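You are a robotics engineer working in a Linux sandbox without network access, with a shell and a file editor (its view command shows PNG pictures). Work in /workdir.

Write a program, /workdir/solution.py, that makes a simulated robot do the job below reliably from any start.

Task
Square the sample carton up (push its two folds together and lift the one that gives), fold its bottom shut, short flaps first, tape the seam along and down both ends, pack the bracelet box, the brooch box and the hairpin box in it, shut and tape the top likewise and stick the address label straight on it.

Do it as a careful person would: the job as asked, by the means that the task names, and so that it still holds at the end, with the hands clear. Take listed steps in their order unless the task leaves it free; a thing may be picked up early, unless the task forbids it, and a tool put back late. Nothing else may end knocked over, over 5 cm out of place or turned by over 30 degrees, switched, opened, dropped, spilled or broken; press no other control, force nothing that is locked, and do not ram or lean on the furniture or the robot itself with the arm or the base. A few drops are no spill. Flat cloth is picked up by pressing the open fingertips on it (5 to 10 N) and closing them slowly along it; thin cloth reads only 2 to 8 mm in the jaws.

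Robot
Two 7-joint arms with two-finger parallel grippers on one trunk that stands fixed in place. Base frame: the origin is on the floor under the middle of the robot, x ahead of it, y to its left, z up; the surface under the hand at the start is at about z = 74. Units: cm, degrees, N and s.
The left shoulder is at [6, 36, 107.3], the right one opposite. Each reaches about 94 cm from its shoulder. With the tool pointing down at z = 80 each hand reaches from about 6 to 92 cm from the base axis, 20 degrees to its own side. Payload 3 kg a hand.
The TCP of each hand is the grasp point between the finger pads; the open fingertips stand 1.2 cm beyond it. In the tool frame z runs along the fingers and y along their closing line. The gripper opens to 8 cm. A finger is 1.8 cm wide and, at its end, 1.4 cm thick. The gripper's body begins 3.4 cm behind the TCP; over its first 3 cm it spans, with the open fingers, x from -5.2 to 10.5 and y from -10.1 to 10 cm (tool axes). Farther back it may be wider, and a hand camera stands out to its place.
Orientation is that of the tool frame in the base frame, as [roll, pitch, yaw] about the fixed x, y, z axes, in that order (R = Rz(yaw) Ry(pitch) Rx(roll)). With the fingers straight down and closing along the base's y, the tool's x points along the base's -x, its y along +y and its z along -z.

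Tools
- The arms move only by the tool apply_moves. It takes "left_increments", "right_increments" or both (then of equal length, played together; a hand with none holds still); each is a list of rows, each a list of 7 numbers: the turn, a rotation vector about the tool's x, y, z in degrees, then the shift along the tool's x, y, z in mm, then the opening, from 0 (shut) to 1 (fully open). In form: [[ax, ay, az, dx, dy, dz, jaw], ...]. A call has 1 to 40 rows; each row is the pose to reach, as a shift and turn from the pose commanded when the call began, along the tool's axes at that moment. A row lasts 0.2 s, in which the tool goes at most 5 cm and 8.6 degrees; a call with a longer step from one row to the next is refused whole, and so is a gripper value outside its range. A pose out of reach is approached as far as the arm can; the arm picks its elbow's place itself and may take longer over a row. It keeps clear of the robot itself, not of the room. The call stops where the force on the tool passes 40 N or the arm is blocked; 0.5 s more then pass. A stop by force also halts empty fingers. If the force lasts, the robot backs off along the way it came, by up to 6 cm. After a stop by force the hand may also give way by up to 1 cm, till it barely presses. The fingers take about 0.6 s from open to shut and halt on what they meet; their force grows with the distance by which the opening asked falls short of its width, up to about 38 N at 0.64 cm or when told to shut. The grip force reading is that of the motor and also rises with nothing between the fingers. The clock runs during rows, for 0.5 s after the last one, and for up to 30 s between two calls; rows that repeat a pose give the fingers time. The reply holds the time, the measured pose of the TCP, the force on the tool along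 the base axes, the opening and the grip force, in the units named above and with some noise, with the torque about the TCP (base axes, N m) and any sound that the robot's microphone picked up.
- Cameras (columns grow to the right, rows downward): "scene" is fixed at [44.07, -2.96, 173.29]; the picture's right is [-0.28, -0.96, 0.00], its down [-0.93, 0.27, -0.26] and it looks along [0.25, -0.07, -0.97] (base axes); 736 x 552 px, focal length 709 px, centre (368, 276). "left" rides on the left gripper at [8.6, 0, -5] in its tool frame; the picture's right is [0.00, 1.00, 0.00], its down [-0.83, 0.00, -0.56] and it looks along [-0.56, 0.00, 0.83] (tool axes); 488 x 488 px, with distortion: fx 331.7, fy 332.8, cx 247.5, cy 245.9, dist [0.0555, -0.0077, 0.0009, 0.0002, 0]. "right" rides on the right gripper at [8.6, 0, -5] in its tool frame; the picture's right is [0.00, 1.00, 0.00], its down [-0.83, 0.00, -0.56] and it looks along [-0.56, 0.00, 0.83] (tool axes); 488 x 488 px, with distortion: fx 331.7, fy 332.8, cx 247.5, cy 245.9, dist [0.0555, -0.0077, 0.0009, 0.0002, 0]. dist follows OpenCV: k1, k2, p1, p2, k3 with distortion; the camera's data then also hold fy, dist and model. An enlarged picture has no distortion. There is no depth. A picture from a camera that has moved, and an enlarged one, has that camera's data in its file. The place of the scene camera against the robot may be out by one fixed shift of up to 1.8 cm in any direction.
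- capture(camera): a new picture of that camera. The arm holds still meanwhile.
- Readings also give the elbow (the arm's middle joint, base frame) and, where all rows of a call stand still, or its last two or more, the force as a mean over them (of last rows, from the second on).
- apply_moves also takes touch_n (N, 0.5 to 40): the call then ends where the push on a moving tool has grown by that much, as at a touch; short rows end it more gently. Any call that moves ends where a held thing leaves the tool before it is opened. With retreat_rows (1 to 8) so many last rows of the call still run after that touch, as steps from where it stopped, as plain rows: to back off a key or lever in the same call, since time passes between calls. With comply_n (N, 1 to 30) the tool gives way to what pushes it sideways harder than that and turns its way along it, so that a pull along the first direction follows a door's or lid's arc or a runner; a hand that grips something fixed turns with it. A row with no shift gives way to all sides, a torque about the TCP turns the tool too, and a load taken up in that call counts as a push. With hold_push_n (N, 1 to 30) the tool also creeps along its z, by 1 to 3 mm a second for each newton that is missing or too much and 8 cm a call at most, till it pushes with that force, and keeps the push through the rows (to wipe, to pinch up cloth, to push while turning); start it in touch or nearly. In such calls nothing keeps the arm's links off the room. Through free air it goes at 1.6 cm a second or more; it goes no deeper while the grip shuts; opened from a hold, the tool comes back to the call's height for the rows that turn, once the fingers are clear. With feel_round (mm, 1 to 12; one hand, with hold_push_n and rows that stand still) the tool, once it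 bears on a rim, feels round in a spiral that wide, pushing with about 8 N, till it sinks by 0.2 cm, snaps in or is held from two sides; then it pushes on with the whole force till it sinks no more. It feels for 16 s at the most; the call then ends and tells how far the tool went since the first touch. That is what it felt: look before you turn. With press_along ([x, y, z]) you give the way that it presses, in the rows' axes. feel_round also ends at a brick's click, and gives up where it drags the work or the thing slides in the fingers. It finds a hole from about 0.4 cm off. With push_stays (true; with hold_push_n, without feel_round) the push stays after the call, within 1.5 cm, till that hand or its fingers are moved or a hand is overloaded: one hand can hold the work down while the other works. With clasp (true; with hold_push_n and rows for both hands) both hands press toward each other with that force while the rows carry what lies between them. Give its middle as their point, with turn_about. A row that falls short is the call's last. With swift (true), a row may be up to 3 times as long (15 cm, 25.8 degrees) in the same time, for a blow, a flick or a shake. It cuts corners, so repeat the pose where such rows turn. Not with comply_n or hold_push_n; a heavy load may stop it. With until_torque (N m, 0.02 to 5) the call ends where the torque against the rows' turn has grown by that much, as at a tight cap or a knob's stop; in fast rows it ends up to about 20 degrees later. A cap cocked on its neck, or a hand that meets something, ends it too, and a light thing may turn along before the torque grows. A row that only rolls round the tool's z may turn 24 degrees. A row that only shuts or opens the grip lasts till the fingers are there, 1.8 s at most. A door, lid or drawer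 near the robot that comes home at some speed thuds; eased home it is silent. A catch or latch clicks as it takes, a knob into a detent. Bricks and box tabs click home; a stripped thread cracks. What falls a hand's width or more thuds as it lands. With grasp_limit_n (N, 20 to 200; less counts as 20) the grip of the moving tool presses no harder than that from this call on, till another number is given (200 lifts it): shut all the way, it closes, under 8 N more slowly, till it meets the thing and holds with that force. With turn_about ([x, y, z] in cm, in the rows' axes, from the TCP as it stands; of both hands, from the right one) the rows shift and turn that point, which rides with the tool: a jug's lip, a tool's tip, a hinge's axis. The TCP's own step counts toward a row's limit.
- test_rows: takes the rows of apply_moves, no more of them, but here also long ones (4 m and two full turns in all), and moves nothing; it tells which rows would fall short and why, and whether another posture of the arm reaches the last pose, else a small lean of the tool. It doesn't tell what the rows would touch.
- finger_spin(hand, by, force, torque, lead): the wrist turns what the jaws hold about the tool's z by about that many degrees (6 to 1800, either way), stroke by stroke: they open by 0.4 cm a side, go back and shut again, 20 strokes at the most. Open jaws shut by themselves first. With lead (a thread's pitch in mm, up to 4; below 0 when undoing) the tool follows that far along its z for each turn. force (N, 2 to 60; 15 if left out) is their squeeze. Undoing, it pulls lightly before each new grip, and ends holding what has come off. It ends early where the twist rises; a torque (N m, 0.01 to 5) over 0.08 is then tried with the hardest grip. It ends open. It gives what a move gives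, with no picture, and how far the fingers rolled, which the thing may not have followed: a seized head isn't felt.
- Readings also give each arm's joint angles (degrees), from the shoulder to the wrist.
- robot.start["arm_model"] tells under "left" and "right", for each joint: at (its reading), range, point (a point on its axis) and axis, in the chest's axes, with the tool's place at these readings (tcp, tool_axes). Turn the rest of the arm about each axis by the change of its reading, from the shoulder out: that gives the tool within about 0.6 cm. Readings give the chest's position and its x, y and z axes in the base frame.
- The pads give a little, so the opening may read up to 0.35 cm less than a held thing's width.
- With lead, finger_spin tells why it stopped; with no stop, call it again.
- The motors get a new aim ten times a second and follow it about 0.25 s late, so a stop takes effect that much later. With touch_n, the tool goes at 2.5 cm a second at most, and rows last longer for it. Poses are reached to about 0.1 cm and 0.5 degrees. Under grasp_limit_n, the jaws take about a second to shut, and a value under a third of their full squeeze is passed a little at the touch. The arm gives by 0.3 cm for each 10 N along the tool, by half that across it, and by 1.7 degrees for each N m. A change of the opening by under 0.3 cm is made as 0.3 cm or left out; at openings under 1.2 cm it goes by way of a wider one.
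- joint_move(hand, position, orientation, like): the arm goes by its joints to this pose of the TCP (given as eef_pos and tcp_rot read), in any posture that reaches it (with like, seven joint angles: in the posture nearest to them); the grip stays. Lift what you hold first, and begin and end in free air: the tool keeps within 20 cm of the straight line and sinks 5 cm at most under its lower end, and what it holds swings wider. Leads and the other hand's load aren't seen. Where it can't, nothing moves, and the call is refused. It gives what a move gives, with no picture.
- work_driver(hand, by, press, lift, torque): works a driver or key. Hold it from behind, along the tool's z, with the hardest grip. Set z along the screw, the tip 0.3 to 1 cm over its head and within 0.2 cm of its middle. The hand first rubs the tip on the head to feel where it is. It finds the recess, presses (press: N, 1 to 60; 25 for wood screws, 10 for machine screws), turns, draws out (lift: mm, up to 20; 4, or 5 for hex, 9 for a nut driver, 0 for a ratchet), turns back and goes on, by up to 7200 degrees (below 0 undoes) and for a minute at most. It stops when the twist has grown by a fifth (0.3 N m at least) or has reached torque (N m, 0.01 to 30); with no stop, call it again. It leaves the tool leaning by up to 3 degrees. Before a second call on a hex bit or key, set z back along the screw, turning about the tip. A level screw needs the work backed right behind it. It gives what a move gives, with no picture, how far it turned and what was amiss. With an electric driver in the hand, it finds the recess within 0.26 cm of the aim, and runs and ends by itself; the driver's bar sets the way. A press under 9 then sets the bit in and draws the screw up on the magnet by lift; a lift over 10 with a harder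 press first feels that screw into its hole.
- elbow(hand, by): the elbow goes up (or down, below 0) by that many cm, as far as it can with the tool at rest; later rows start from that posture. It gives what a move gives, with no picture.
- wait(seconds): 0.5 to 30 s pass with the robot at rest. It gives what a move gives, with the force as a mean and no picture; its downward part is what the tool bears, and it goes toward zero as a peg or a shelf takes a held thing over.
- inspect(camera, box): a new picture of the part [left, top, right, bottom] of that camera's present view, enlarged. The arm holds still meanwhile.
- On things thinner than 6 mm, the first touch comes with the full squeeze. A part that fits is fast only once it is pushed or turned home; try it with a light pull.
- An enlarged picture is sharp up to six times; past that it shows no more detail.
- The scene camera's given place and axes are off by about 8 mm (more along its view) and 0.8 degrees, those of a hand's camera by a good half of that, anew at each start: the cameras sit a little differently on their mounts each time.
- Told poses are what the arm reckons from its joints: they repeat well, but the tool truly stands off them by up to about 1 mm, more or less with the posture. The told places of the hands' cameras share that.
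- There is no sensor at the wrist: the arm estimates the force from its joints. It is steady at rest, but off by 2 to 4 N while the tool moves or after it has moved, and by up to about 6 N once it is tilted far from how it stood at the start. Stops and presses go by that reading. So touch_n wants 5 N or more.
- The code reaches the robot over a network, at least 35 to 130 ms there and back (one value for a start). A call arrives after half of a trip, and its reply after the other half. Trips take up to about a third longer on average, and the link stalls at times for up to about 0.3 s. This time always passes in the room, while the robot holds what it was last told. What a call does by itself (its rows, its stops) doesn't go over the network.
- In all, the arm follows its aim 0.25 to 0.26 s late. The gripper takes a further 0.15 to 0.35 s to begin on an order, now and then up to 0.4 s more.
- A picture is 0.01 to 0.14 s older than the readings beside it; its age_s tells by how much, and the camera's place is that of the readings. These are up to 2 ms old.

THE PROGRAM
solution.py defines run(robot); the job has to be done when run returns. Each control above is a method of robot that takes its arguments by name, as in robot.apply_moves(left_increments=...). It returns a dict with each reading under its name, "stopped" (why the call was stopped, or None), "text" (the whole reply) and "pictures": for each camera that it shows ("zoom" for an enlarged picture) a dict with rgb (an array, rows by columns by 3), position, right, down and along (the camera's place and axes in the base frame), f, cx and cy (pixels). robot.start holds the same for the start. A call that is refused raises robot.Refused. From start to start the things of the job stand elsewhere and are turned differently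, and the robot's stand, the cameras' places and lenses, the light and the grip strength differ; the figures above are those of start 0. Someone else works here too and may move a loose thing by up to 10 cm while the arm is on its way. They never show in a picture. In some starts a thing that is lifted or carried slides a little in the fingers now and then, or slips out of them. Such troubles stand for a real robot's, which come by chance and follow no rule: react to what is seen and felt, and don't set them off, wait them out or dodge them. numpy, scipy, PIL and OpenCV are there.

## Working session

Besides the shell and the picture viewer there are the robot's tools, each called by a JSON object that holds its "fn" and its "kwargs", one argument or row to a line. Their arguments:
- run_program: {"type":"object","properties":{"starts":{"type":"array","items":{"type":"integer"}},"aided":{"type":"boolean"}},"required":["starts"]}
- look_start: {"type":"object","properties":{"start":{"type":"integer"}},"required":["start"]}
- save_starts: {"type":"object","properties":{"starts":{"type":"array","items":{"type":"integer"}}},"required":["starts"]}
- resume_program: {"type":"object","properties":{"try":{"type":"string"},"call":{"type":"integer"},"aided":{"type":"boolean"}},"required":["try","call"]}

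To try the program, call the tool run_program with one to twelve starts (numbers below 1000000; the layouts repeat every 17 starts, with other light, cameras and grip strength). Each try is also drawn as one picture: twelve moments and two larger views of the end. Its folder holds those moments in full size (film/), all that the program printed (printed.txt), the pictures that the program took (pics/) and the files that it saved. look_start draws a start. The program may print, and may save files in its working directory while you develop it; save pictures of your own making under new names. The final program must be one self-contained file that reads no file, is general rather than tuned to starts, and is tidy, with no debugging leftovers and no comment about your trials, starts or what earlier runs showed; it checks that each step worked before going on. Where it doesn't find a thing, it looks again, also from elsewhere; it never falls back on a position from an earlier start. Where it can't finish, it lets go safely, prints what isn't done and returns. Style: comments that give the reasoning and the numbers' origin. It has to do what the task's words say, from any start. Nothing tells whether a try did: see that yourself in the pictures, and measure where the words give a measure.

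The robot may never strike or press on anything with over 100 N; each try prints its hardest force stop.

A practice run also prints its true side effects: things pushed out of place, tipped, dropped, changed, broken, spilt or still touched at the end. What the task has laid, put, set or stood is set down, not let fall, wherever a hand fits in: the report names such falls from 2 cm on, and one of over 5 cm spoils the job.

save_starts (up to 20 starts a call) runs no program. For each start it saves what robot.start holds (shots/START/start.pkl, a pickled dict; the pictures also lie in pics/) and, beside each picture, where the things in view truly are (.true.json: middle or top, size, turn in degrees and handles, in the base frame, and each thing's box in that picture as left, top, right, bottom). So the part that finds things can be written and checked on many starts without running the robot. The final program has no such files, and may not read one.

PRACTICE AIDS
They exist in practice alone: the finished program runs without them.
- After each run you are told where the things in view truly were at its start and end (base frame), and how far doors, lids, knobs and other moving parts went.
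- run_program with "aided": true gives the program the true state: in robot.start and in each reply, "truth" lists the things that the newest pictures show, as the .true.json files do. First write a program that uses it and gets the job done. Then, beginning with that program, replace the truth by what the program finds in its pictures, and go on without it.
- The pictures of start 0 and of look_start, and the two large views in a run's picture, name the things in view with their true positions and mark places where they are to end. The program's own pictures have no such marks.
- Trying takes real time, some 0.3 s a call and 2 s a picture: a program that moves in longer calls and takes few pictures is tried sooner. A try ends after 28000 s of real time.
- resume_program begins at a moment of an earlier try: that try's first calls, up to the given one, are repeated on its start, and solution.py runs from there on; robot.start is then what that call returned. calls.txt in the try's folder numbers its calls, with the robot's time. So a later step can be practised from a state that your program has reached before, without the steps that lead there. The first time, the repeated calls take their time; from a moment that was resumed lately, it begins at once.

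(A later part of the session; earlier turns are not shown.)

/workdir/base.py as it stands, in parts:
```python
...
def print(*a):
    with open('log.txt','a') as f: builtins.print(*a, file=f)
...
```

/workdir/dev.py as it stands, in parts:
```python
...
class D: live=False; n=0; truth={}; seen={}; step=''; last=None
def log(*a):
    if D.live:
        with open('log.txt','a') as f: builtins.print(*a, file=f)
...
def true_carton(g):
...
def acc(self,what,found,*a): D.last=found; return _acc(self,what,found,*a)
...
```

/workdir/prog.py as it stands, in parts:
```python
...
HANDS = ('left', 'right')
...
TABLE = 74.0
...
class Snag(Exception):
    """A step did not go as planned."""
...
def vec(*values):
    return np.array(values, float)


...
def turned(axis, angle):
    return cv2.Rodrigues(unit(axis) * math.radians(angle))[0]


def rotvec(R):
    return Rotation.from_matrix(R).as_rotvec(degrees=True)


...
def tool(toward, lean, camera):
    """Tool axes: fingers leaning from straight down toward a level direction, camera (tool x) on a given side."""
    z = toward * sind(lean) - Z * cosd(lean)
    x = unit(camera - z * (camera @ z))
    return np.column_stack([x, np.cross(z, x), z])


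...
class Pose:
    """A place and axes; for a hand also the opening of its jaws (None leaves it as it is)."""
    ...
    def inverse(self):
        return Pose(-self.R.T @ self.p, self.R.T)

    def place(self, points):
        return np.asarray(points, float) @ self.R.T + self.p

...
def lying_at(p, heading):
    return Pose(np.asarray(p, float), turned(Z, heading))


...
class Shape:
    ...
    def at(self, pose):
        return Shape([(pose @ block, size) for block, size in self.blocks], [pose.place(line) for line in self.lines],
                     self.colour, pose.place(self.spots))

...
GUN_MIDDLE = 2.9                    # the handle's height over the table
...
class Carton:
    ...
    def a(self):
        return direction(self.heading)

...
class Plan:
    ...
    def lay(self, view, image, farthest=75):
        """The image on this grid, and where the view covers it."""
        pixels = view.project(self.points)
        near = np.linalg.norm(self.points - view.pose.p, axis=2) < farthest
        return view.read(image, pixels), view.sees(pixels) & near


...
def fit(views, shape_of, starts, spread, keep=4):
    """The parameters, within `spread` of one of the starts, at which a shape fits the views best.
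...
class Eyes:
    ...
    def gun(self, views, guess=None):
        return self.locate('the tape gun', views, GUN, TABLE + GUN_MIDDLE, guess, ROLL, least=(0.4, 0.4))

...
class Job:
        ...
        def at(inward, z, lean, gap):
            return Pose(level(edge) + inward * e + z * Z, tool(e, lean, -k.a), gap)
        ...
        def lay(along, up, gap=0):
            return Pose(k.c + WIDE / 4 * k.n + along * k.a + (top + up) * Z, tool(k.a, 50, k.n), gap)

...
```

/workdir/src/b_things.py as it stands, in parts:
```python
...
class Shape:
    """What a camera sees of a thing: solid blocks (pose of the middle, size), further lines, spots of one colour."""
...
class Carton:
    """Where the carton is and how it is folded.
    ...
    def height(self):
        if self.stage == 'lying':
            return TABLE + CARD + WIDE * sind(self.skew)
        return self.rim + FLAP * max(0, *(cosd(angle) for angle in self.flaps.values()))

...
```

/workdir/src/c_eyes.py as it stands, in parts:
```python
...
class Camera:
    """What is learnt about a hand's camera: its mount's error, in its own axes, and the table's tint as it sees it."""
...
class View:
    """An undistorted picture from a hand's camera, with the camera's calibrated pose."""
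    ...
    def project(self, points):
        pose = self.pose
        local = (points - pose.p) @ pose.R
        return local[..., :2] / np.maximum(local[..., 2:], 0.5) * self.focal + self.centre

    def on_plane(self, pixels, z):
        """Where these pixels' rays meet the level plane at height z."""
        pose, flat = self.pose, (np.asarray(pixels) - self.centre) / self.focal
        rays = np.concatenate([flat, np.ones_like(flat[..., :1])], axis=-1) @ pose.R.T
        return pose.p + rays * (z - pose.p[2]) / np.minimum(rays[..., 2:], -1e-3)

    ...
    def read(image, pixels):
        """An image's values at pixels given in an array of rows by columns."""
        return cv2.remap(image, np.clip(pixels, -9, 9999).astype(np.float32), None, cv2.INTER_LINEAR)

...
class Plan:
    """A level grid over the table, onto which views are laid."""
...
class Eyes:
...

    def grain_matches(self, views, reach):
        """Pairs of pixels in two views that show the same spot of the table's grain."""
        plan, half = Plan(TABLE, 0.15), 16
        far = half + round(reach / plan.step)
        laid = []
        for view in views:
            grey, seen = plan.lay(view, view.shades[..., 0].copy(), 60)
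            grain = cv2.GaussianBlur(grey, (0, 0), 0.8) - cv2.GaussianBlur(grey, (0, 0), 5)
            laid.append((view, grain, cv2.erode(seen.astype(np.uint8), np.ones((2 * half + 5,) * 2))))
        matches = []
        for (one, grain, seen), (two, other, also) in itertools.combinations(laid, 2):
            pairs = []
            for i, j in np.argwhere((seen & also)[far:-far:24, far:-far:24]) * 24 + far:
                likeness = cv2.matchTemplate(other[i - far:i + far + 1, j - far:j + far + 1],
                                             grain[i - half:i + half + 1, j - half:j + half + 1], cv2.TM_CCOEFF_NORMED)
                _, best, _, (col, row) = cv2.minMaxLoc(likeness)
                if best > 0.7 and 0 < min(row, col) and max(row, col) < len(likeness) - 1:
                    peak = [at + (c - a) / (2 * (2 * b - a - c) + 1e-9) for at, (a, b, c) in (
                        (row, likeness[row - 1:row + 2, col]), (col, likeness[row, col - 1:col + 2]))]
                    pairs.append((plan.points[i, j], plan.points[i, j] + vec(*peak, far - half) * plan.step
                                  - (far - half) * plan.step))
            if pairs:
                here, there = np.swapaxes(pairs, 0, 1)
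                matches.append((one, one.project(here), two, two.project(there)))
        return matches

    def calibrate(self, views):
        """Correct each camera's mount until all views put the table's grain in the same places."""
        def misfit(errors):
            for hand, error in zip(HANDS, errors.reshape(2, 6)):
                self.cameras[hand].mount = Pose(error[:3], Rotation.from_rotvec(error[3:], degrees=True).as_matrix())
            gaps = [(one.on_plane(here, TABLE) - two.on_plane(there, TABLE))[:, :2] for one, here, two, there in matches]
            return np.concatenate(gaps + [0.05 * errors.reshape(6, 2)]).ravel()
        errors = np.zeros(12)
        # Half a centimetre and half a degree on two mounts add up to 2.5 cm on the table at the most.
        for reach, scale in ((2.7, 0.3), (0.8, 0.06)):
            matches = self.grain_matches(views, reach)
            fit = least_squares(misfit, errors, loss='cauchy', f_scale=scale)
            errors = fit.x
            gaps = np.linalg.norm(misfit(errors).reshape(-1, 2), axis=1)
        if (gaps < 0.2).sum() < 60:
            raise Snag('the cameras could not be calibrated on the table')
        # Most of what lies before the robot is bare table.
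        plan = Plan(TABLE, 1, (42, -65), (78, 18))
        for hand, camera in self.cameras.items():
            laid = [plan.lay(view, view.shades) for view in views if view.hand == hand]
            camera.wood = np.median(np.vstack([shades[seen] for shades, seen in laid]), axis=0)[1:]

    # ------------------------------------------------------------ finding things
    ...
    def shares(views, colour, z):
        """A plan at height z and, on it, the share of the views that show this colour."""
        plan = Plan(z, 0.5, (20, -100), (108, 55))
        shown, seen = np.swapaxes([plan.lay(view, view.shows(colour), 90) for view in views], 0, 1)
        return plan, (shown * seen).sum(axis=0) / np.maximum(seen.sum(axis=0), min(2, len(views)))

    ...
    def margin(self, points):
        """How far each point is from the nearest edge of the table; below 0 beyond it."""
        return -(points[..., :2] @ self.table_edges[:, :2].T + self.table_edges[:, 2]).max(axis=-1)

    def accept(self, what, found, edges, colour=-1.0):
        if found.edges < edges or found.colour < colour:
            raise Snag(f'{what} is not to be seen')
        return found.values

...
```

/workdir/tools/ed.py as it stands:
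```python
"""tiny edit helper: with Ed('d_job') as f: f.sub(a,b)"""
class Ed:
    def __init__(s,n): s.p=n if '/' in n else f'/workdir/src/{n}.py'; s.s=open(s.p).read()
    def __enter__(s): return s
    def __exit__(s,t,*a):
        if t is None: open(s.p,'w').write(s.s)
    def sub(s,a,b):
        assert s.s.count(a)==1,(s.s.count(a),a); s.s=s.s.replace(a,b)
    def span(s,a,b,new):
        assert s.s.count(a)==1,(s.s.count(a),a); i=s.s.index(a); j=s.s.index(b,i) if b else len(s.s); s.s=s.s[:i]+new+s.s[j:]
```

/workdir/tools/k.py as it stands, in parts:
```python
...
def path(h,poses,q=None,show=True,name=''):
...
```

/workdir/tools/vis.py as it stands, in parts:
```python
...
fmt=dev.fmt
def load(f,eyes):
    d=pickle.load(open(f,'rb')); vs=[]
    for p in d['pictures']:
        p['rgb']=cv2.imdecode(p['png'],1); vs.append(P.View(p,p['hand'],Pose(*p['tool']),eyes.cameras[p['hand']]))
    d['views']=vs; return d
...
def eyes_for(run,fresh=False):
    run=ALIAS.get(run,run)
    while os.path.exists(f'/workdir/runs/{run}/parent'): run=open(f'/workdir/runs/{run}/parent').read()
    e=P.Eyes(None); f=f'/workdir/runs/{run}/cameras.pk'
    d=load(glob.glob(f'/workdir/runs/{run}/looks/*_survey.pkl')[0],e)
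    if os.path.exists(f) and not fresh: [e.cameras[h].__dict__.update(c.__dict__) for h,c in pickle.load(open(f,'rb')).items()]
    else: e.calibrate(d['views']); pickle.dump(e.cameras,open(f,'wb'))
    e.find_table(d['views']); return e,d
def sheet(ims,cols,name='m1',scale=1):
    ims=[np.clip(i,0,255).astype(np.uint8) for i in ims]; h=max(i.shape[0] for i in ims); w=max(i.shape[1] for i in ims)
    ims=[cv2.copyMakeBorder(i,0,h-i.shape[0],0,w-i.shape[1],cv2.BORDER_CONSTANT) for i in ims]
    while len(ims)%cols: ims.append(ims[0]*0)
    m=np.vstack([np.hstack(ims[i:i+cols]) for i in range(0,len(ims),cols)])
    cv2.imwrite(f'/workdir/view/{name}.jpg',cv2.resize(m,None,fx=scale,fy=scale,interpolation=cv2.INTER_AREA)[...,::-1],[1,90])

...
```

View /workdir/view/m1.jpg

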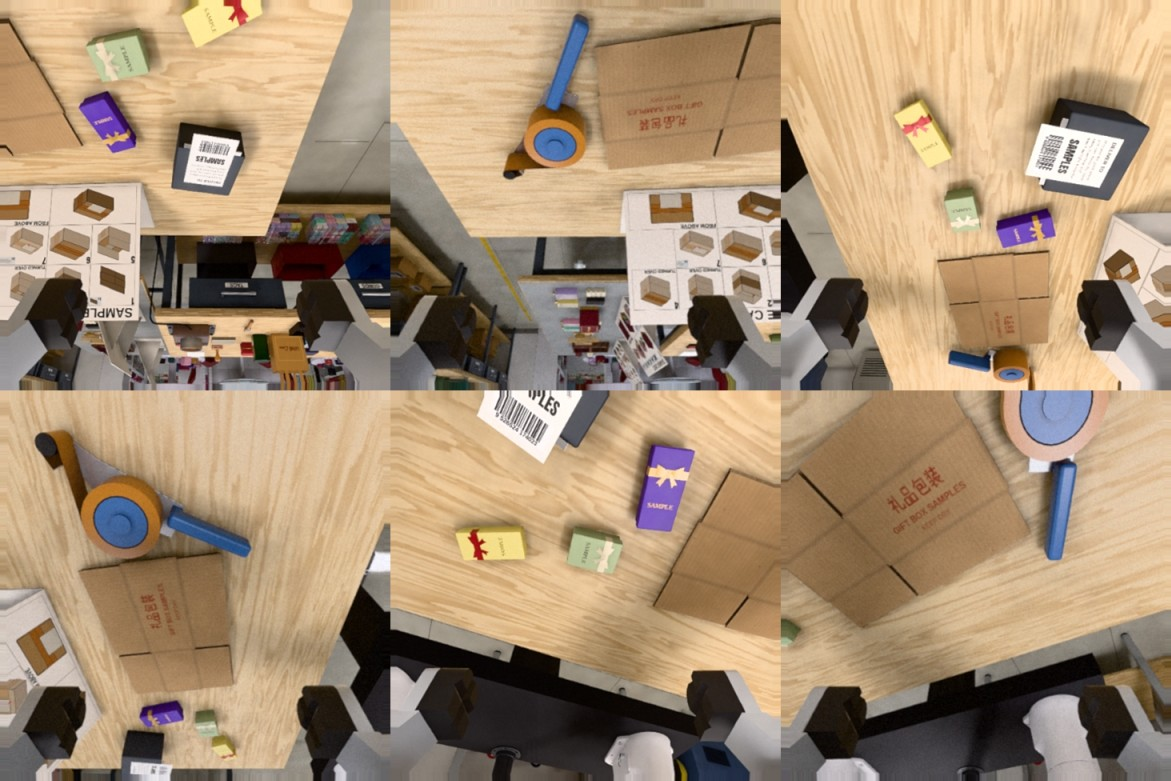

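```bash
cd /workdir && cat > exp.py <<'EOF'
import sys; sys.path.insert(0,'/workdir/tools')
from vis import *
runs=['067_start4']+[f'074_start{i}' for i in (0,3,7,8,9,13)]+['075_start17','075_start24']
for run in runs:
    e,d=eyes_for(run); vs=d['views']
    f=f'runs/{run}/looks/survey_truth.pk'
    dev.D.truth=T=pickle.load(open(f,'rb')) if os.path.exists(f) else d['truth']; dev.D.seen={k:0 for k in T}; dev.D.n=0
    try: k=dev.true_carton(Carton(0*X,0))
    except KeyError: continue
    plan=Plan(TABLE,0.5,(30,-80),(90,30)); o=run
    q=np.abs((plan.points-k.c)@np.column_stack([k.a,k.n])); on=(q<(16,10)).all(axis=2); off=(q>(21,15)).any(axis=2)
    for v in vs[1::2]:
        sh,seen=plan.lay(v,v.shades,60); sh=cv2.blur(sh,(10,10)); seen=cv2.erode(seen.astype(np.uint8),np.ones((11,11)))>0
        w=np.median(sh[seen&off],axis=0)
        o+=f"\n   card{fmt(np.percentile(sh[seen&on]-w,5,axis=0),2)}..{fmt(np.percentile(sh[seen&on]-w,95,axis=0),2)} wood{fmt(np.percentile(sh[seen&off]-w,20,axis=0),2)}..{fmt(np.percentile(sh[seen&off]-w,85,axis=0),2)} cam{fmt(v.camera.wood-w[1:],2)}" if (seen&on).any() else ''
    print(o)
EOF
python3 exp.py
```

```text
067_start4
   card[-0.52 0.10 -0.26]..[-0.33 0.21 -0.16] wood[-0.18 -0.01 -0.02]..[0.10 0.01 0.04] cam[0.03 -0.04]
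   card[-0.48 0.10 -0.24]..[-0.33 0.20 -0.17] wood[-0.29 -0.01 -0.03]..[0.11 0.02 0.05] cam[0.02 -0.03]
   card[-0.70 0.09 -0.28]..[-0.33 0.21 -0.13] wood[-0.18 -0.01 -0.03]..[0.07 0.01 0.07] cam[0.02 -0.03]
074_start0
   card[-0.60 0.10 -0.20]..[-0.39 0.20 -0.13] wood[-0.24 -0.01 -0.02]..[0.09 0.01 0.03] cam[0.03 -0.05]
   card[-0.56 0.10 -0.20]..[-0.38 0.20 -0.14] wood[-0.31 -0.01 -0.02]..[0.11 0.02 0.04] cam[0.02 -0.03]
   card[-0.67 0.09 -0.22]..[-0.30 0.20 -0.10] wood[-0.13 -0.01 -0.02]..[0.09 0.01 0.09] cam[0.03 -0.04]
074_start3
   card[-0.52 0.09 -0.20]..[-0.29 0.16 -0.11] wood[-0.10 -0.01 -0.02]..[0.03 0.01 0.02] cam[0.02 -0.04]
   card[-0.62 0.08 -0.24]..[-0.22 0.19 -0.09] wood[-0.07 -0.01 -0.01]..[0.07 0.01 0.02] cam[0.01 -0.01]
   card[-0.42 0.08 -0.15]..[-0.27 0.17 -0.09] wood[-0.05 -0.01 -0.02]..[0.05 0.01 0.03] cam[0.01 -0.01]
074_start7
   card[-0.51 0.10 -0.23]..[-0.29 0.18 -0.15] wood[-0.16 -0.01 -0.03]..[0.11 0.01 0.02] cam[0.02 -0.05]
   card[-0.62 0.10 -0.38]..[-0.25 0.21 -0.19] wood[-0.47 -0.02 -0.04]..[0.17 0.03 0.09] cam[0.01 -0.03]
   card[-0.62 0.10 -0.30]..[-0.29 0.20 -0.13] wood[-0.25 -0.03 -0.03]..[0.07 0.01 0.09] cam[0.02 -0.03]
074_start8
   card[-0.50 0.10 -0.19]..[-0.35 0.18 -0.13] wood[-0.53 -0.01 -0.03]..[0.04 0.02 0.02] cam[0.05 -0.06]
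   card[-0.76 0.10 -0.31]..[-0.40 0.22 -0.14] wood[-0.10 -0.00 -0.01]..[0.03 0.01 0.02] cam[0.05 -0.05]
   card[-0.40 0.09 -0.15]..[-0.27 0.17 -0.11] wood[-0.06 -0.00 -0.02]..[0.06 0.01 0.01] cam[0.05 -0.05]
074_start9
   card[-0.56 0.10 -0.25]..[-0.41 0.20 -0.18] wood[-0.10 -0.01 -0.02]..[0.07 0.01 0.02] cam[0.02 -0.04]
   card[-0.47 0.10 -0.23]..[-0.33 0.18 -0.17] wood[-0.20 -0.01 -0.03]..[0.13 0.01 0.05] cam[0.01 -0.02]
   card[-0.63 0.09 -0.28]..[-0.31 0.19 -0.13] wood[-0.09 -0.01 -0.03]..[0.06 0.01 0.03] cam[0.02 -0.04]
075_start17
   card[-0.42 0.08 -0.14]..[-0.21 0.17 -0.09] wood[-0.43 -0.07 -0.09]..[0.11 0.06 0.16] cam[0.03 -0.05]
   card[-0.51 0.09 -0.15]..[-0.35 0.17 -0.11] wood[-0.32 -0.01 -0.02]..[0.10 0.02 0.05] cam[0.03 -0.05]
   card[-0.64 0.08 -0.17]..[-0.31 0.16 -0.08] wood[-0.08 -0.01 -0.02]..[0.05 0.01 0.06] cam[0.03 -0.05]
075_start24
   card[-0.44 0.09 -0.20]..[-0.24 0.18 -0.12] wood[-0.33 -0.01 -0.04]..[0.11 0.01 0.08] cam[0.02 -0.05]
   card[-0.65 0.10 -0.37]..[-0.27 0.21 -0.15] wood[-0.42 -0.02 -0.03]..[0.18 0.02 0.12] cam[0.01 -0.03]
   card[-0.59 0.09 -0.26]..[-0.23 0.15 -0.10] wood[-0.20 -0.04 -0.03]..[0.12 0.01 0.12] cam[0.01 -0.03]
```

```bash
cd /workdir && cat > exp.py <<'EOF'
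import sys; sys.path.insert(0,'/workdir/tools')
from vis import *
ims=[]
for run in ['074_start0','075_start17','074_start7']:
    e,d=eyes_for(run); vs=d['views']
    for v in (vs[2],vs[3]):
        im=np.clip((v.rgb/255)**0.6*255,0,255)
        ims.append(cv2.resize(np.hstack([im[320:470,0:140],im[320:470,350:488]]),None,fx=2.5,fy=2.5,interpolation=cv2.INTER_CUBIC))
    print(v.focal,v.centre,v.tool.gap)
sheet(ims,2)
EOF
python3 exp.py
```

```text
[331.7 332.8] [247.5 245.9] 8.0
[331.7 332.8] [247.5 245.9] 8.0
[331.7 332.8] [247.5 245.9] 8.01
```

View /workdir/view/m1.jpg

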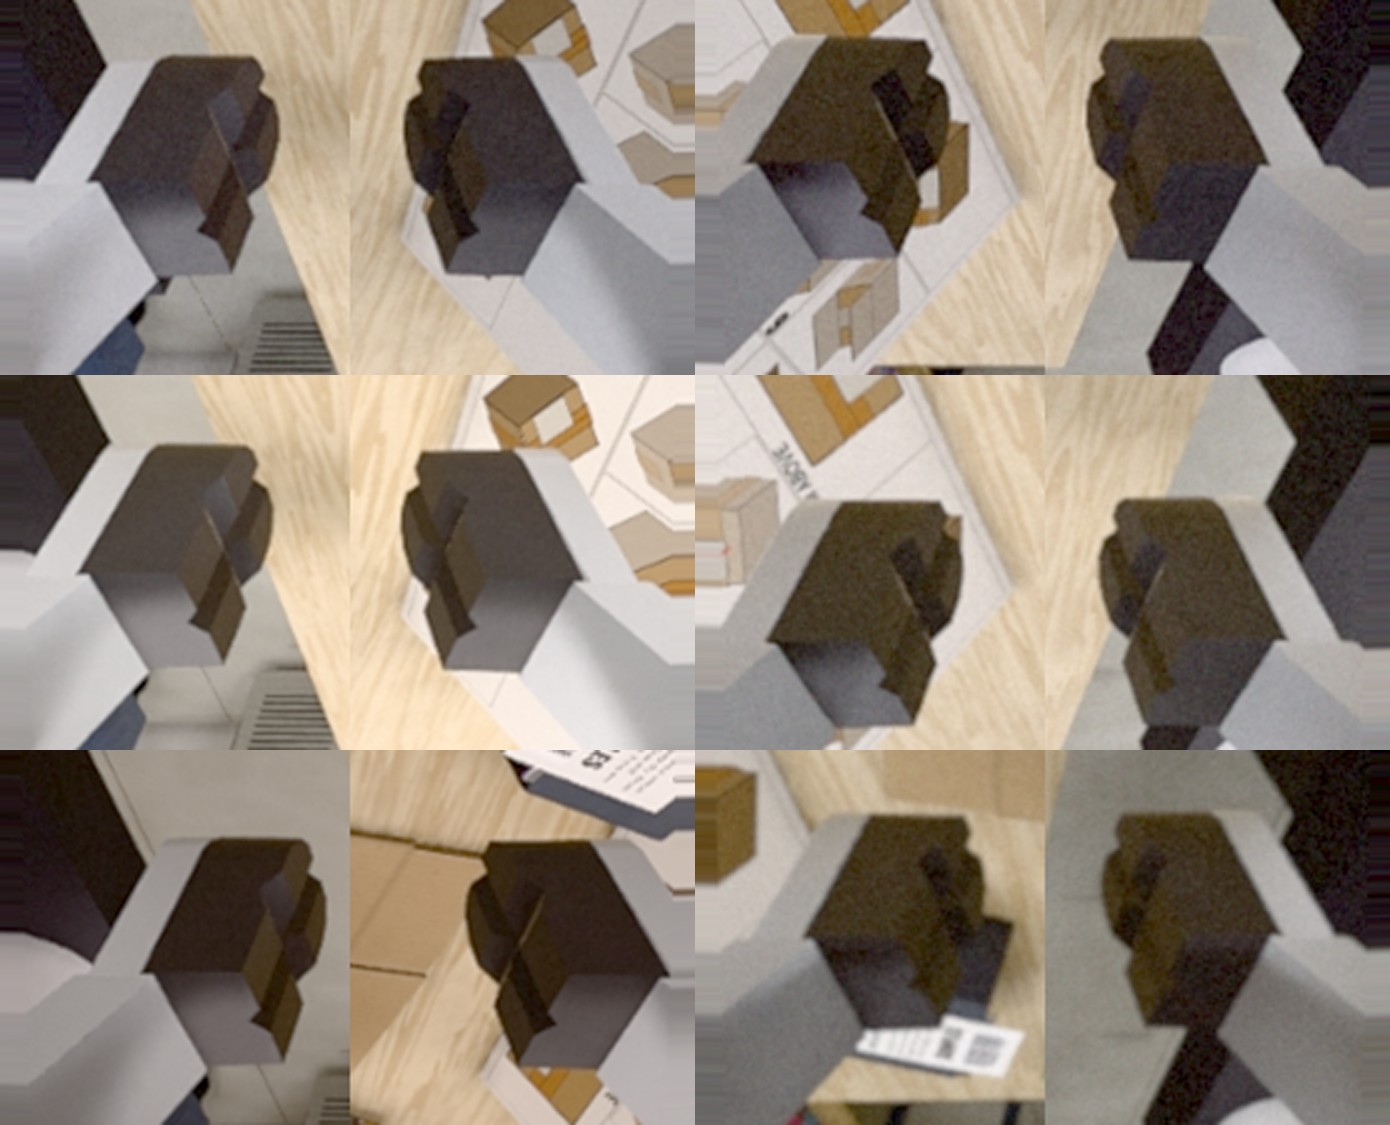

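```bash
cd /workdir && PYTHONPATH=tools python3 - <<'EOF'
from ed import Ed
with Ed('c_eyes') as f:
    f.sub('''            grey, seen = plan.lay(view, view.shades[..., 0].copy(), 60)
            grain = cv2.GaussianBlur(grey, (0, 0), 0.8) - cv2.GaussianBlur(grey, (0, 0), 5)
            laid.append((view, grain, cv2.erode(seen.astype(np.uint8), np.ones((2 * half + 5,) * 2))))
''','''            shades, seen = plan.lay(view, view.shades, 60)
            grain = cv2.GaussianBlur(shades[..., 0], (0, 0), 0.8) - cv2.GaussianBlur(shades[..., 0], (0, 0), 5)
            # Only bare wood is at the table's height. The flat carton is redder by 0.09 or more.
            bare = (np.abs(cv2.blur(shades, (12, 12))[..., 1:] - view.camera.wood) < (0.05, 0.15)).all(axis=2)
            laid.append((view, grain, cv2.erode((seen & bare).astype(np.uint8), np.ones((2 * half + 5,) * 2))))
''')
    f.sub('''        # Most of what lies before the robot is bare table.
        plan = Plan(TABLE, 1, (42, -65), (78, 18))
        for hand, camera in self.cameras.items():
            laid = [plan.lay(view, view.shades) for view in views if view.hand == hand]
            camera.wood = np.median(np.vstack([shades[seen] for shades, seen in laid]), axis=0)[1:]
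''','')
    f.sub('''    def grain_matches(self''','''    def learn_wood(self, views):
        """The commonest tint before the robot is that of the bare table."""
        plan = Plan(TABLE, 2, (42, -75), (78, 18))
        for hand, camera in self.cameras.items():
            laid = [plan.lay(view, cv2.blur(view.shades, (15, 15))) for view in views if view.hand == hand]
            tints = np.vstack([shades[seen][:, 1:] for shades, seen in laid])
            alike = (np.abs(tints[:, None] - tints) < (0.015, 0.04)).all(axis=2)
            camera.wood = tints[alike[alike.sum(axis=1).argmax()]].mean(axis=0)

    def grain_matches(self''')
    f.sub("        errors = np.zeros(12)\n","        errors = np.zeros(12)\n        self.learn_wood(views)\n")
    f.sub("[far:-far:24, far:-far:24]) * 24","[far:-far:16, far:-far:16]) * 16")
EOF
cat > exp.py <<'EOF'
import sys; sys.path.insert(0,'/workdir/tools')
from vis import *
runs=['074_start0','067_start4']+[f'074_start{i}' for i in (3,7,8,9,13)]+['075_start17','075_start24']
def grad(vs):
    g=[cv2.GaussianBlur(v.shades[...,0],(0,0),1) for v in vs]
    return np.median([np.dstack([cv2.Sobel(x,-1,1,0),cv2.Sobel(x,-1,0,1)]) for x in g],axis=0).astype(np.float32)
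ref=None; res=[]
for run in runs:
    e,d=eyes_for(run,fresh=True); vs=d['views']; o=run[4:]
    for h in HANDS:
        mine=[v for v in vs if v.hand==h]; g=grad(mine); v=mine[0]
        pts=[]
        for (c0,c1,r0,r1,cx,cy) in ((25,80,345,425,40,393),(408,463,345,425,445,393)):
            if ref is None or len(ref)<2: ref=(ref or [])+[g[r0:r1,c0:c1]]
            t=ref[len(pts)]; m=cv2.matchTemplate(g,t,cv2.TM_CCOEFF_NORMED); m[:r0-45]=0; m[:,:max(0,c0-45)]=0; m[:,c0+45:]=0
            _,b,_,(c,r)=cv2.minMaxLoc(m); pts.append(vec(c-c0+cx,r-r0+cy))
        # back-project on the tool plane x=0.9
        back=v.tool.inverse()@v.pose; q=[]
        for p in pts:
            ray=back.R@vec(*((p-v.centre)/v.focal),1); q.append(back.p+ray*(0.9-back.p[0])/ray[0])
        res.append(np.ravel(q)); o+=f" {h[0]}{fmt(v.camera.mount.p,2)}{fmt(rotvec(v.camera.mount.R),1)} y{(q[0][1]+q[1][1])/2:.2f} w{q[1][1]-q[0][1]:.2f} z{(q[0][2]+q[1][2])/2:.2f}"
    print(o,sum(len(m[1]) for m in e.grain_matches(vs,.8)))
print(np.median(res,axis=0),np.std(res,axis=0))
EOF
python3 exp.py
```

```text
start0 l[-0.10 0.26 0.25][-0.1 0.7 -0.7] y-0.05 w9.67 z-0.47 r[0.20 0.65 0.51][-0.4 0.2 -0.8] y-0.01 w9.38 z-0.50 497
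start4 l[0.06 0.28 -0.28][0.1 -0.4 0.2] y0.09 w9.63 z-0.59 r[-0.80 0.66 0.50][0.3 0.7 -0.4] y-0.08 w9.40 z-0.27 534
start3 l[0.50 -0.09 0.14][-0.0 -0.4 -0.1] y0.22 w10.01 z-0.85 r[-0.65 0.08 -0.50][0.0 0.3 -0.4] y-0.11 w9.83 z-0.53 709
start7 l[-0.20 0.04 0.52][0.1 -0.7 0.5] y0.10 w9.66 z-0.23 r[-0.20 0.42 -0.40][0.5 0.6 -0.5] y-0.12 w9.76 z-0.81 668
start8 l[-0.05 -0.25 0.44][-0.3 0.0 0.5] y0.09 w9.62 z-0.34 r[0.16 -0.24 0.08][-0.1 -0.5 -0.1] y0.12 w9.85 z-0.47 445
start9 l[0.12 -0.45 -0.04][0.2 0.2 0.5] y0.08 w10.02 z-0.83 r[-0.01 0.54 0.17][0.6 0.3 0.1] y0.04 w9.84 z-0.88 759
start13 l[-0.42 0.11 -0.14][-0.0 0.4 0.3] y0.05 w9.92 z-0.75 r[-0.25 -0.19 -1.44][-0.1 0.6 -0.5] y-0.08 w10.03 z-0.80 729
start17 l[0.17 0.23 0.03][0.0 0.1 -0.3] y0.06 w9.78 z-0.66 r[0.25 -0.35 0.21][-0.3 0.2 0.1] y0.18 w9.75 z-0.48 265
start24 l[-0.09 -0.09 0.28][-0.2 -0.3 0.7] y0.00 w9.70 z-0.56 r[-0.19 -0.10 -1.21][-0.3 -0.1 0.2] y0.16 w10.07 z-0.50 445
[ 0.9  -4.84 -0.57  0.9   4.93 -0.55] [0.   0.11 0.17 0.   0.16 0.24]
```

```bash
cd /workdir && cat > exp.py <<'EOF'
import sys,copy; sys.path.insert(0,'/workdir/tools')
from vis import *
runs=['074_start0','067_start4']+[f'074_start{i}' for i in (3,7,8,9,13)]+['075_start17','075_start24']
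# rectify the finger's camera-side face (x=0.9) for all calibrated cameras
y,z=np.meshgrid(np.arange(3.5,6.6,0.01),np.arange(1.8,-2.6,-0.01)); ims=[]; acc=0
for run in runs:
    e,d=eyes_for(run)
    for h in HANDS:
        v=[v for v in d['views'] if v.hand==h][1]
        for s in (1,-1):
            px=v.project(v.tool.place(np.dstack([0*y+0.9,s*y,z]))); im=v.read(v.rgb,px)
            if s==1: ims.append((im/255)**0.6*255)
            g=cv2.GaussianBlur(np.log(im.mean(axis=2)+8),(0,0),2); acc=acc+np.hypot(cv2.Sobel(g,-1,1,0),cv2.Sobel(g,-1,0,1))
ims=ims[:9]+[np.dstack([acc/acc.max()*255]*3)]
for im in ims:
    for yy in (4,5,6): im[::4,int((yy-3.5)*100)]=(255,0,0)
    for zz in (1,0,-1,-2): im[int((1.8-zz)*100),::4]=(255,0,0)
sheet(ims,5,scale=0.9)
EOF
python3 exp.py
```

```text
(no output)
```

View /workdir/view/m1.jpg

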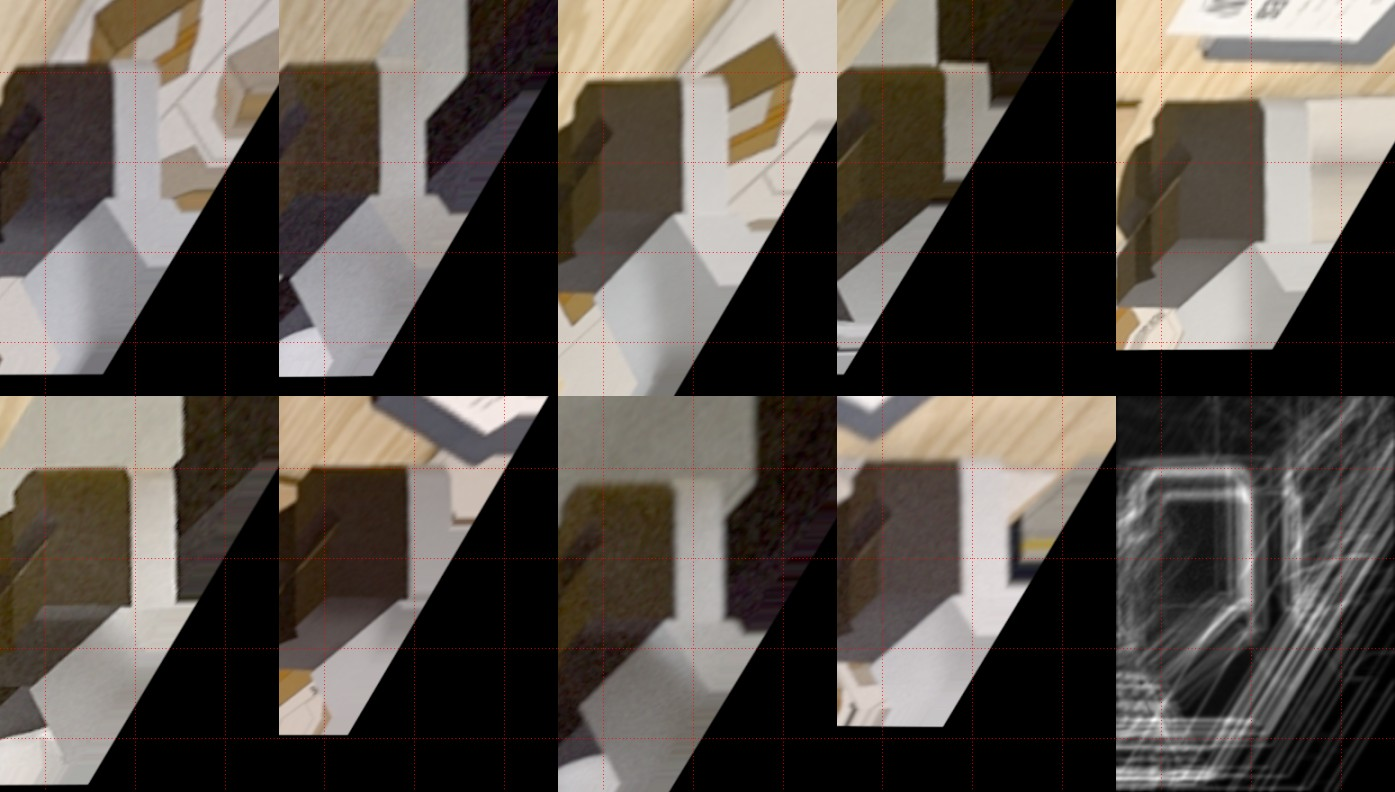

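```bash
cd /workdir && PYTHONPATH=tools python3 - <<'EOF'
from ed import Ed
with Ed('a_base') as f:
    f.sub("import contextlib\n","import contextlib\nimport copy\n")
with Ed('b_things') as f:
    f.sub('''def box_shape(name):''','''# The open fingers' sharp edges, in the tool's axes: the tip, both sides of the light back, and the dark pad's foot.
FINGERS = Shape([], [np.linspace(*np.multiply(ends, (1, side, 1)), 12) for side in (-1, 1) for ends in (
    ((0.9, 4.2, 1), (0.9, 5.3, 1)), ((0.9, 4.9, 0.9), (0.9, 4.9, -0.5)), ((0.9, 5.4, 0.9), (0.9, 5.4, -0.5)),
    ((0.9, 4.9, -0.5), (-0.9, 4.9, -0.5)))])


def box_shape(name):''')
with Ed('c_eyes') as f:
    f.sub('''        usable = cv2.remap(np.ones(self.size[::-1], np.uint8), *maps, cv2.INTER_NEAREST)
''','''        usable = cv2.remap(np.ones(self.size[::-1], np.uint8), *maps, cv2.INTER_NEAREST)
        self.filled = cv2.erode(usable, np.ones((5, 5)), borderValue=0).astype(np.float32)
''')
    f.sub('''    @functools.cached_property
    def colours(self):''','''    def of_fingers(self):
        """The same picture with the fingers in it, from the camera's told place in the tool's axes."""
        view = copy.copy(self)
        view.told, view.camera, view.usable, view.cue_maps = self.tool.inverse() @ self.told, Camera(), self.filled, {}
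        return view

    @functools.cached_property
    def colours(self):''')
    f.span('''    def calibrate(self, views):''','''    # ------------------------------------------------------------ finding things''','''    def calibrate(self, views):
        """Correct each camera's mount: the fingers show how it is shifted, the table's grain how it is turned."""
        tcp = {}        # in the camera's axes: where the TCP should be, and where the picture has it
        for hand in HANDS:
            own = [view.of_fingers() for view in views if view.hand == hand]
            shift = self.accept(f'the {hand} fingers', fit(own, lambda p: FINGERS.at(lying_at(p, 0)), [0 * X], (1, 1, 1)), 0.25)
            tcp[hand] = own[0].told.inverse().place([0 * X, shift])

        def misfit(turns):
            for hand, turn in zip(HANDS, turns.reshape(2, 3)):
                R = Rotation.from_rotvec(turn, degrees=True).as_matrix()
                self.cameras[hand].mount = Pose(tcp[hand][0] - R @ tcp[hand][1], R)
            gaps = [(one.on_plane(here, TABLE) - two.on_plane(there, TABLE))[:, :2] for one, here, two, there in matches]
            return np.concatenate(gaps + [0.05 * turns.reshape(3, 2)]).ravel()
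        turns, matches = np.zeros(6), []
        misfit(turns)
        self.learn_wood(views)
        # A degree on either mount adds up to 2 cm on the table.
        for reach, scale in ((2.1, 0.3), (0.8, 0.06)):
            matches = self.grain_matches(views, reach)
            turns = least_squares(misfit, turns, loss='cauchy', f_scale=scale).x
            gaps = np.linalg.norm(misfit(turns).reshape(-1, 2), axis=1)
        if (gaps < 0.25).sum() < 60:
            raise Snag('the cameras could not be calibrated on the table')

''')
EOF
cat > exp.py <<'EOF'
import sys,copy; sys.path.insert(0,'/workdir/tools')
from vis import *
sh=[]
for i in range(17):
    s=pickle.load(open(f'shots/{i}/start.pkl','rb'))
    for h in HANDS:
        R=Rotation.from_euler('xyz',s[h+'_tcp_rot'],degrees=True).as_matrix()
        v=P.View(s['pictures'][h],h,Pose(vec(*s[h+'_eef_pos']),R,8),Camera()).of_fingers()
        r=fit([v],lambda p: FINGERS.at(lying_at(p,0)),[0*X],(1,1,1)); sh.append([*r.values,r.edges])
sh=np.array(sh); print(sh.mean(0),sh.std(0),np.abs(sh).max(0),sh[:,3].min())
runs=['074_start0','067_start4']+[f'074_start{i}' for i in (3,7,8,9,13)]+['075_start17','075_start24']
for run in runs:
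    e,d=eyes_for(run,fresh=True); vs=d['views']; o=run[4:]
    m=e.grain_matches(vs,.8)
    def med(z,h): return np.mean(np.minimum(0.3,np.concatenate([np.linalg.norm((a.on_plane(p,z)-b.on_plane(q,z))[:,:2],axis=1) for a,p,b,q in m if a.hand==h==b.hand])))
    zs=np.arange(73,75,0.05)
    for h in HANDS:
        c=e.cameras[h]; o+=f" {h[0]}{fmt(c.mount.p,2)}{fmt(rotvec(c.mount.R),1)} gap{med(74,h):.2f} z{min(zs,key=lambda z:med(z,h)):.2f}"
    print(o,f'{dev.D.last.edges:.2f}')
EOF
python3 exp.py
```

```text
[0.02 0.04 0.08 0.71] [0.41 0.27 0.48 0.07] [0.87 0.58 1.   0.79] 0.420328862047274
start0 l[0.14 0.29 0.12][-0.1 0.3 -0.3] gap0.04 z74.00 r[0.46 0.63 0.22][-0.5 -0.2 -0.5] gap0.06 z74.00 0.61
start4 l[0.00 0.24 -0.36][0.1 -0.3 0.1] gap0.03 z74.00 r[-0.63 0.59 0.25][0.2 0.5 -0.2] gap0.05 z74.00 0.64
start3 l[0.36 -0.13 0.60][0.0 -0.3 -0.1] gap0.05 z74.00 r[-0.56 0.10 -0.46][0.0 0.1 -0.3] gap0.04 z74.00 0.61
start7 l[-0.37 0.10 0.32][0.2 -0.4 0.3] gap0.04 z74.00 r[0.12 0.36 -0.16][0.5 0.2 0.0] gap0.07 z74.00 0.63
start8 l[-0.06 -0.18 0.22][-0.3 0.1 0.4] gap0.04 z74.00 r[0.04 -0.21 0.07][-0.1 -0.3 -0.3] gap0.03 z74.00 0.64
start9 l[0.09 -0.52 0.44][0.2 0.2 0.4] gap0.05 z74.00 r[0.05 0.47 0.57][0.6 0.2 0.2] gap0.04 z74.00 0.63
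start13 l[-0.44 0.03 0.24][-0.0 0.4 0.3] gap0.05 z74.00 r[-0.01 -0.17 -1.01][0.1 0.3 0.0] gap0.05 z74.00 0.70
start17 l[0.20 0.20 0.15][0.0 0.0 -0.3] gap0.05 z74.00 r[0.28 -0.35 0.21][-0.3 0.2 0.2] gap0.06 z74.00 0.62
start24 l[-0.11 -0.09 0.25][-0.2 -0.3 0.7] gap0.03 z74.00 r[-0.25 0.02 -1.11][-0.2 -0.1 0.2] gap0.05 z74.00 0.66
```

```bash
cd /workdir && sed -i "s/\[0 \* X\], (1, 1, 1)), 0.25)/[0 * X], (1.3, 1, 1.5)), 0.25)/" src/c_eyes.py && python3 tools/t_survey.py 067_start4 074_start{0,3,7,8,9,13} 075_start17 075_start24 | sed 's/table\[[^]]*\]//' ; python3 tools/t_looks.py carton,gun,label,box 0 075_start17 | head -30
```

```text
067_start4  | carton [0.0 0.2] -0.0 e0.38 c0.37 | gun [-0.1 -0.1] 0.9 e0.67 c0.98 | label [-0.1 -0.1] 0.2 e0.71 c0.74 | brace [0.0 -0.1] 0.6 e0.62 c0.85 | brooc [-0.0 0.0] -0.2 e0.58 c0.85 | hairp [0.0 -0.1] 0.3 e0.57 c0.75 8.3
074_start0  | carton [-0.2 -0.3] 0.2 e0.36 c0.36 | gun [0.0 0.1] 0.1 e0.68 c0.90 | label [-0.1 0.0] -0.2 e0.71 c0.84 | brace [-0.0 0.1] -0.1 e0.60 c0.84 | brooc [0.0 -0.0] -0.2 e0.57 c0.87 | hairp [-0.1 0.0] 0.5 e0.54 c0.75 8.2
074_start3  | carton [-0.0 -0.4] -0.2 e0.36 c0.38 | gun [0.0 -0.2] 0.8 e0.70 c0.79 | label [0.0 -0.1] -0.2 e0.65 c0.58 | brace [-0.1 0.1] 0.5 e0.67 c0.59 | brooc [0.1 -0.1] 0.5 e0.56 c0.83 | hairp [-0.1 0.0] 0.0 e0.56 c0.74 7.6
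074_start7  | carton [0.1 -0.3] -0.5 e0.35 c0.45 | gun [-0.0 -0.1] 0.5 e0.71 c0.90 | label [0.2 -0.1] -0.5 e0.69 c0.74 | brace [-0.0 0.0] 0.2 e0.62 c0.80 | brooc [0.1 0.1] -0.7 e0.61 c0.92 | hairp [-0.1 0.1] -0.3 e0.55 c0.76 7.6
074_start8  | carton [-0.1 -0.3] -0.1 e0.38 c0.44 | gun the tape gun is not to be seen | label [0.0 0.0] -0.1 e0.67 c0.79 | brace [-0.0 0.1] 0.5 e0.56 c0.71 | brooc [0.1 -0.0] -0.2 e0.57 c0.86 | hairp [-0.1 0.0] -0.4 e0.54 c0.74 7.0
074_start9  | carton [-0.1 -0.2] 0.6 e0.37 c0.35 | gun the tape gun is not to be seen | label [0.0 -0.0] -0.7 e0.66 c0.60 | brace [-0.1 0.1] -0.3 e0.60 c0.84 | brooc [-0.0 -0.1] -0.7 e0.56 c0.86 | hairp [-0.0 0.0] -0.5 e0.53 c0.75 6.6
074_start13  | carton ?[70.8 -31.5 0.0] e0.34 c0.42 | gun [0.1 -0.1] -0.3 e0.70 c0.65 | label [0.1 -0.2] -0.5 e0.67 c0.78 | brace [0.1 0.0] -0.1 e0.56 c0.77 | brooc [0.1 -0.1] -0.2 e0.54 c0.88 | hairp [0.0 -0.0] -0.2 e0.52 c0.75 7.1
075_start17  | carton [-0.1 0.2] 0.3 e0.34 c0.30 | gun [-0.1 0.1] -0.5 e0.66 c0.81 | label [-0.0 -0.0] -0.4 e0.71 c0.75 | brace [0.0 0.1] -0.3 e0.62 c0.82 | brooc [-0.1 -0.0] 0.1 e0.59 c0.84 | hairp [0.0 -0.1] 0.1 e0.55 c0.70 6.8
075_start24  | carton [0.0 -0.4] -0.3 e0.36 c0.37 | gun [-0.0 0.0] 0.3 e0.70 c0.84 | label [0.1 -0.1] -0.4 e0.65 c0.67 | brace [-0.1 -0.0] 0.3 e0.68 c0.82 | brooc [0.1 0.1] -0.6 e0.61 c0.89 | hairp [0.0 0.1] 0.0 e0.48 c0.69 6.9
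075 0018_box [-0.1 -0.0] 0.1 brooch e0.67 c0.85 0.2s
075 0029_box [-0.0 0.0] 0.3 brooch e0.72 c0.86 0.3s
075 0035_box [-0.1 0.0] -0.2 bracelet e0.75 c0.83 0.3s
075 0046_box [-0.1 0.0] -0.1 bracelet e0.74 c0.82 0.3s
075 0051_carton lyi 1 [-0.1 -0.1] -0.3 e0.37 c0.29 0.3s
075 0059_carton lyi 1 [-0.0 -0.1] -0.7 e0.39 c0.30 0.2s
075 0064_carton lyi 2 [-0.1 0.2] -0.3 e0.34 c0.35 0.5s
075 0079_carton lyi 2 [-0.1 -0.2] -0.2 skew 22/22 e0.35 c0.37 1.4s
075 0095_carton bot 2 [-0.1 0.0] -0.4 skew 26/26 e0.38 c0.00 2.1s
075 0120_carton bot 2 [-0.1 0.0] 0.2 left 50/69 right 84/85 e0.42 c0.00 2.9s
075 0133_carton bot 2 [-0.1 -0.0] -0.3 left 112/112 right 113/113 e0.42 c0.00 2.7s
075 0149_carton bot 1 [0.1 0.1] 0.0 e0.47 c0.00 0.5s
075 0152_gun [-0.1 0.1] -0.5  e0.76 c1.00 0.3s
075 0154_gun [-0.0 0.1] -0.5  e0.81 c1.00 0.3s
075 0192_carton bot 6 [-0.1 0.0] 0.1 skew 88/87 left 98/98 right 126/99 near 54/53 far 53/53 e0.42 c0.00 9.6s
075 0209_carton bot 1 [-0.0 0.1] -0.2 e0.45 c0.00 0.5s
075 0212_gun [-0.1 0.1] -0.3  e0.76 c1.00 0.3s
075 0214_gun [-0.1 0.1] -0.3  e0.81 c1.00 0.3s
```

```bash
cd /workdir && cat > exp.py <<'EOF'
import sys,copy; sys.path.insert(0,'/workdir/tools')
from vis import *
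ims=[]
for run in ['074_start8','074_start9']:
    e,d=eyes_for(run); vs=d['views']
    try: e.gun(vs)
    except Snag: pass
    print(dev.D.last, d['truth']['blue tape gun']['centre'])
    plan,share=e.shares(vs,'blue',TABLE+GUN_MIDDLE+2.4); plan,wood=e.shares(vs,'wood',TABLE)
    m=e.margin(plan.points)
    ims.append(cv2.resize(np.dstack([wood*255,(m>-6)*100,share*255])[::-1,::-1],None,fx=2,fy=2))
    ims.append(cv2.resize(vs[3].rgb,None,fx=.7,fy=.7))
sheet(ims,2)
EOF
python3 exp.py
```

```text
Traceback (most recent call last):
  File "/workdir/exp.py", line 8, in <module>
    print(dev.D.last, d['truth']['blue tape gun']['centre'])
                      ~~~~~~~~~~^^^^^^^^^^^^^^^^^
KeyError: 'blue tape gun'
```

View /workdir/view/m1.jpg

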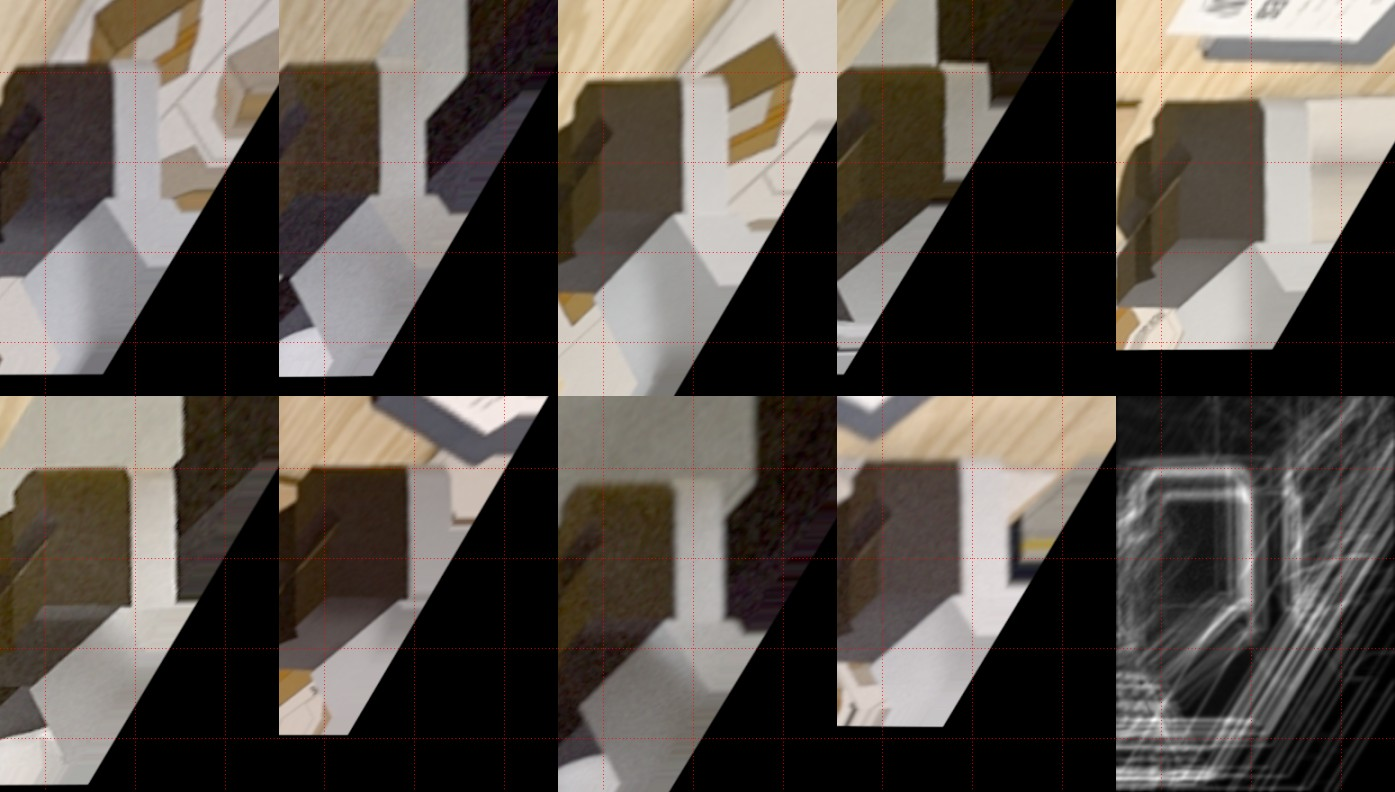

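```bash
cd /workdir && sed -i "s/, d\['truth'\]\['blue tape gun'\]\['centre'\])/, pickle.load(open(f'runs\/{run}\/looks\/survey_truth.pk','rb'))['blue tape gun']['centre'])/" exp.py && python3 exp.py
```

```text
Fit(values=array([  22.31, -101.54,  -15.68]), score=np.float64(-1.5e-07), edges=np.float64(0.0), colour=np.float64(0.0)) [57.5, -73.8, 76.9]
Fit(values=array([  22.31, -101.54,  -15.68]), score=np.float64(-1.5e-07), edges=np.float64(0.0), colour=np.float64(0.0)) [77.8, -54.1, 76.9]
```

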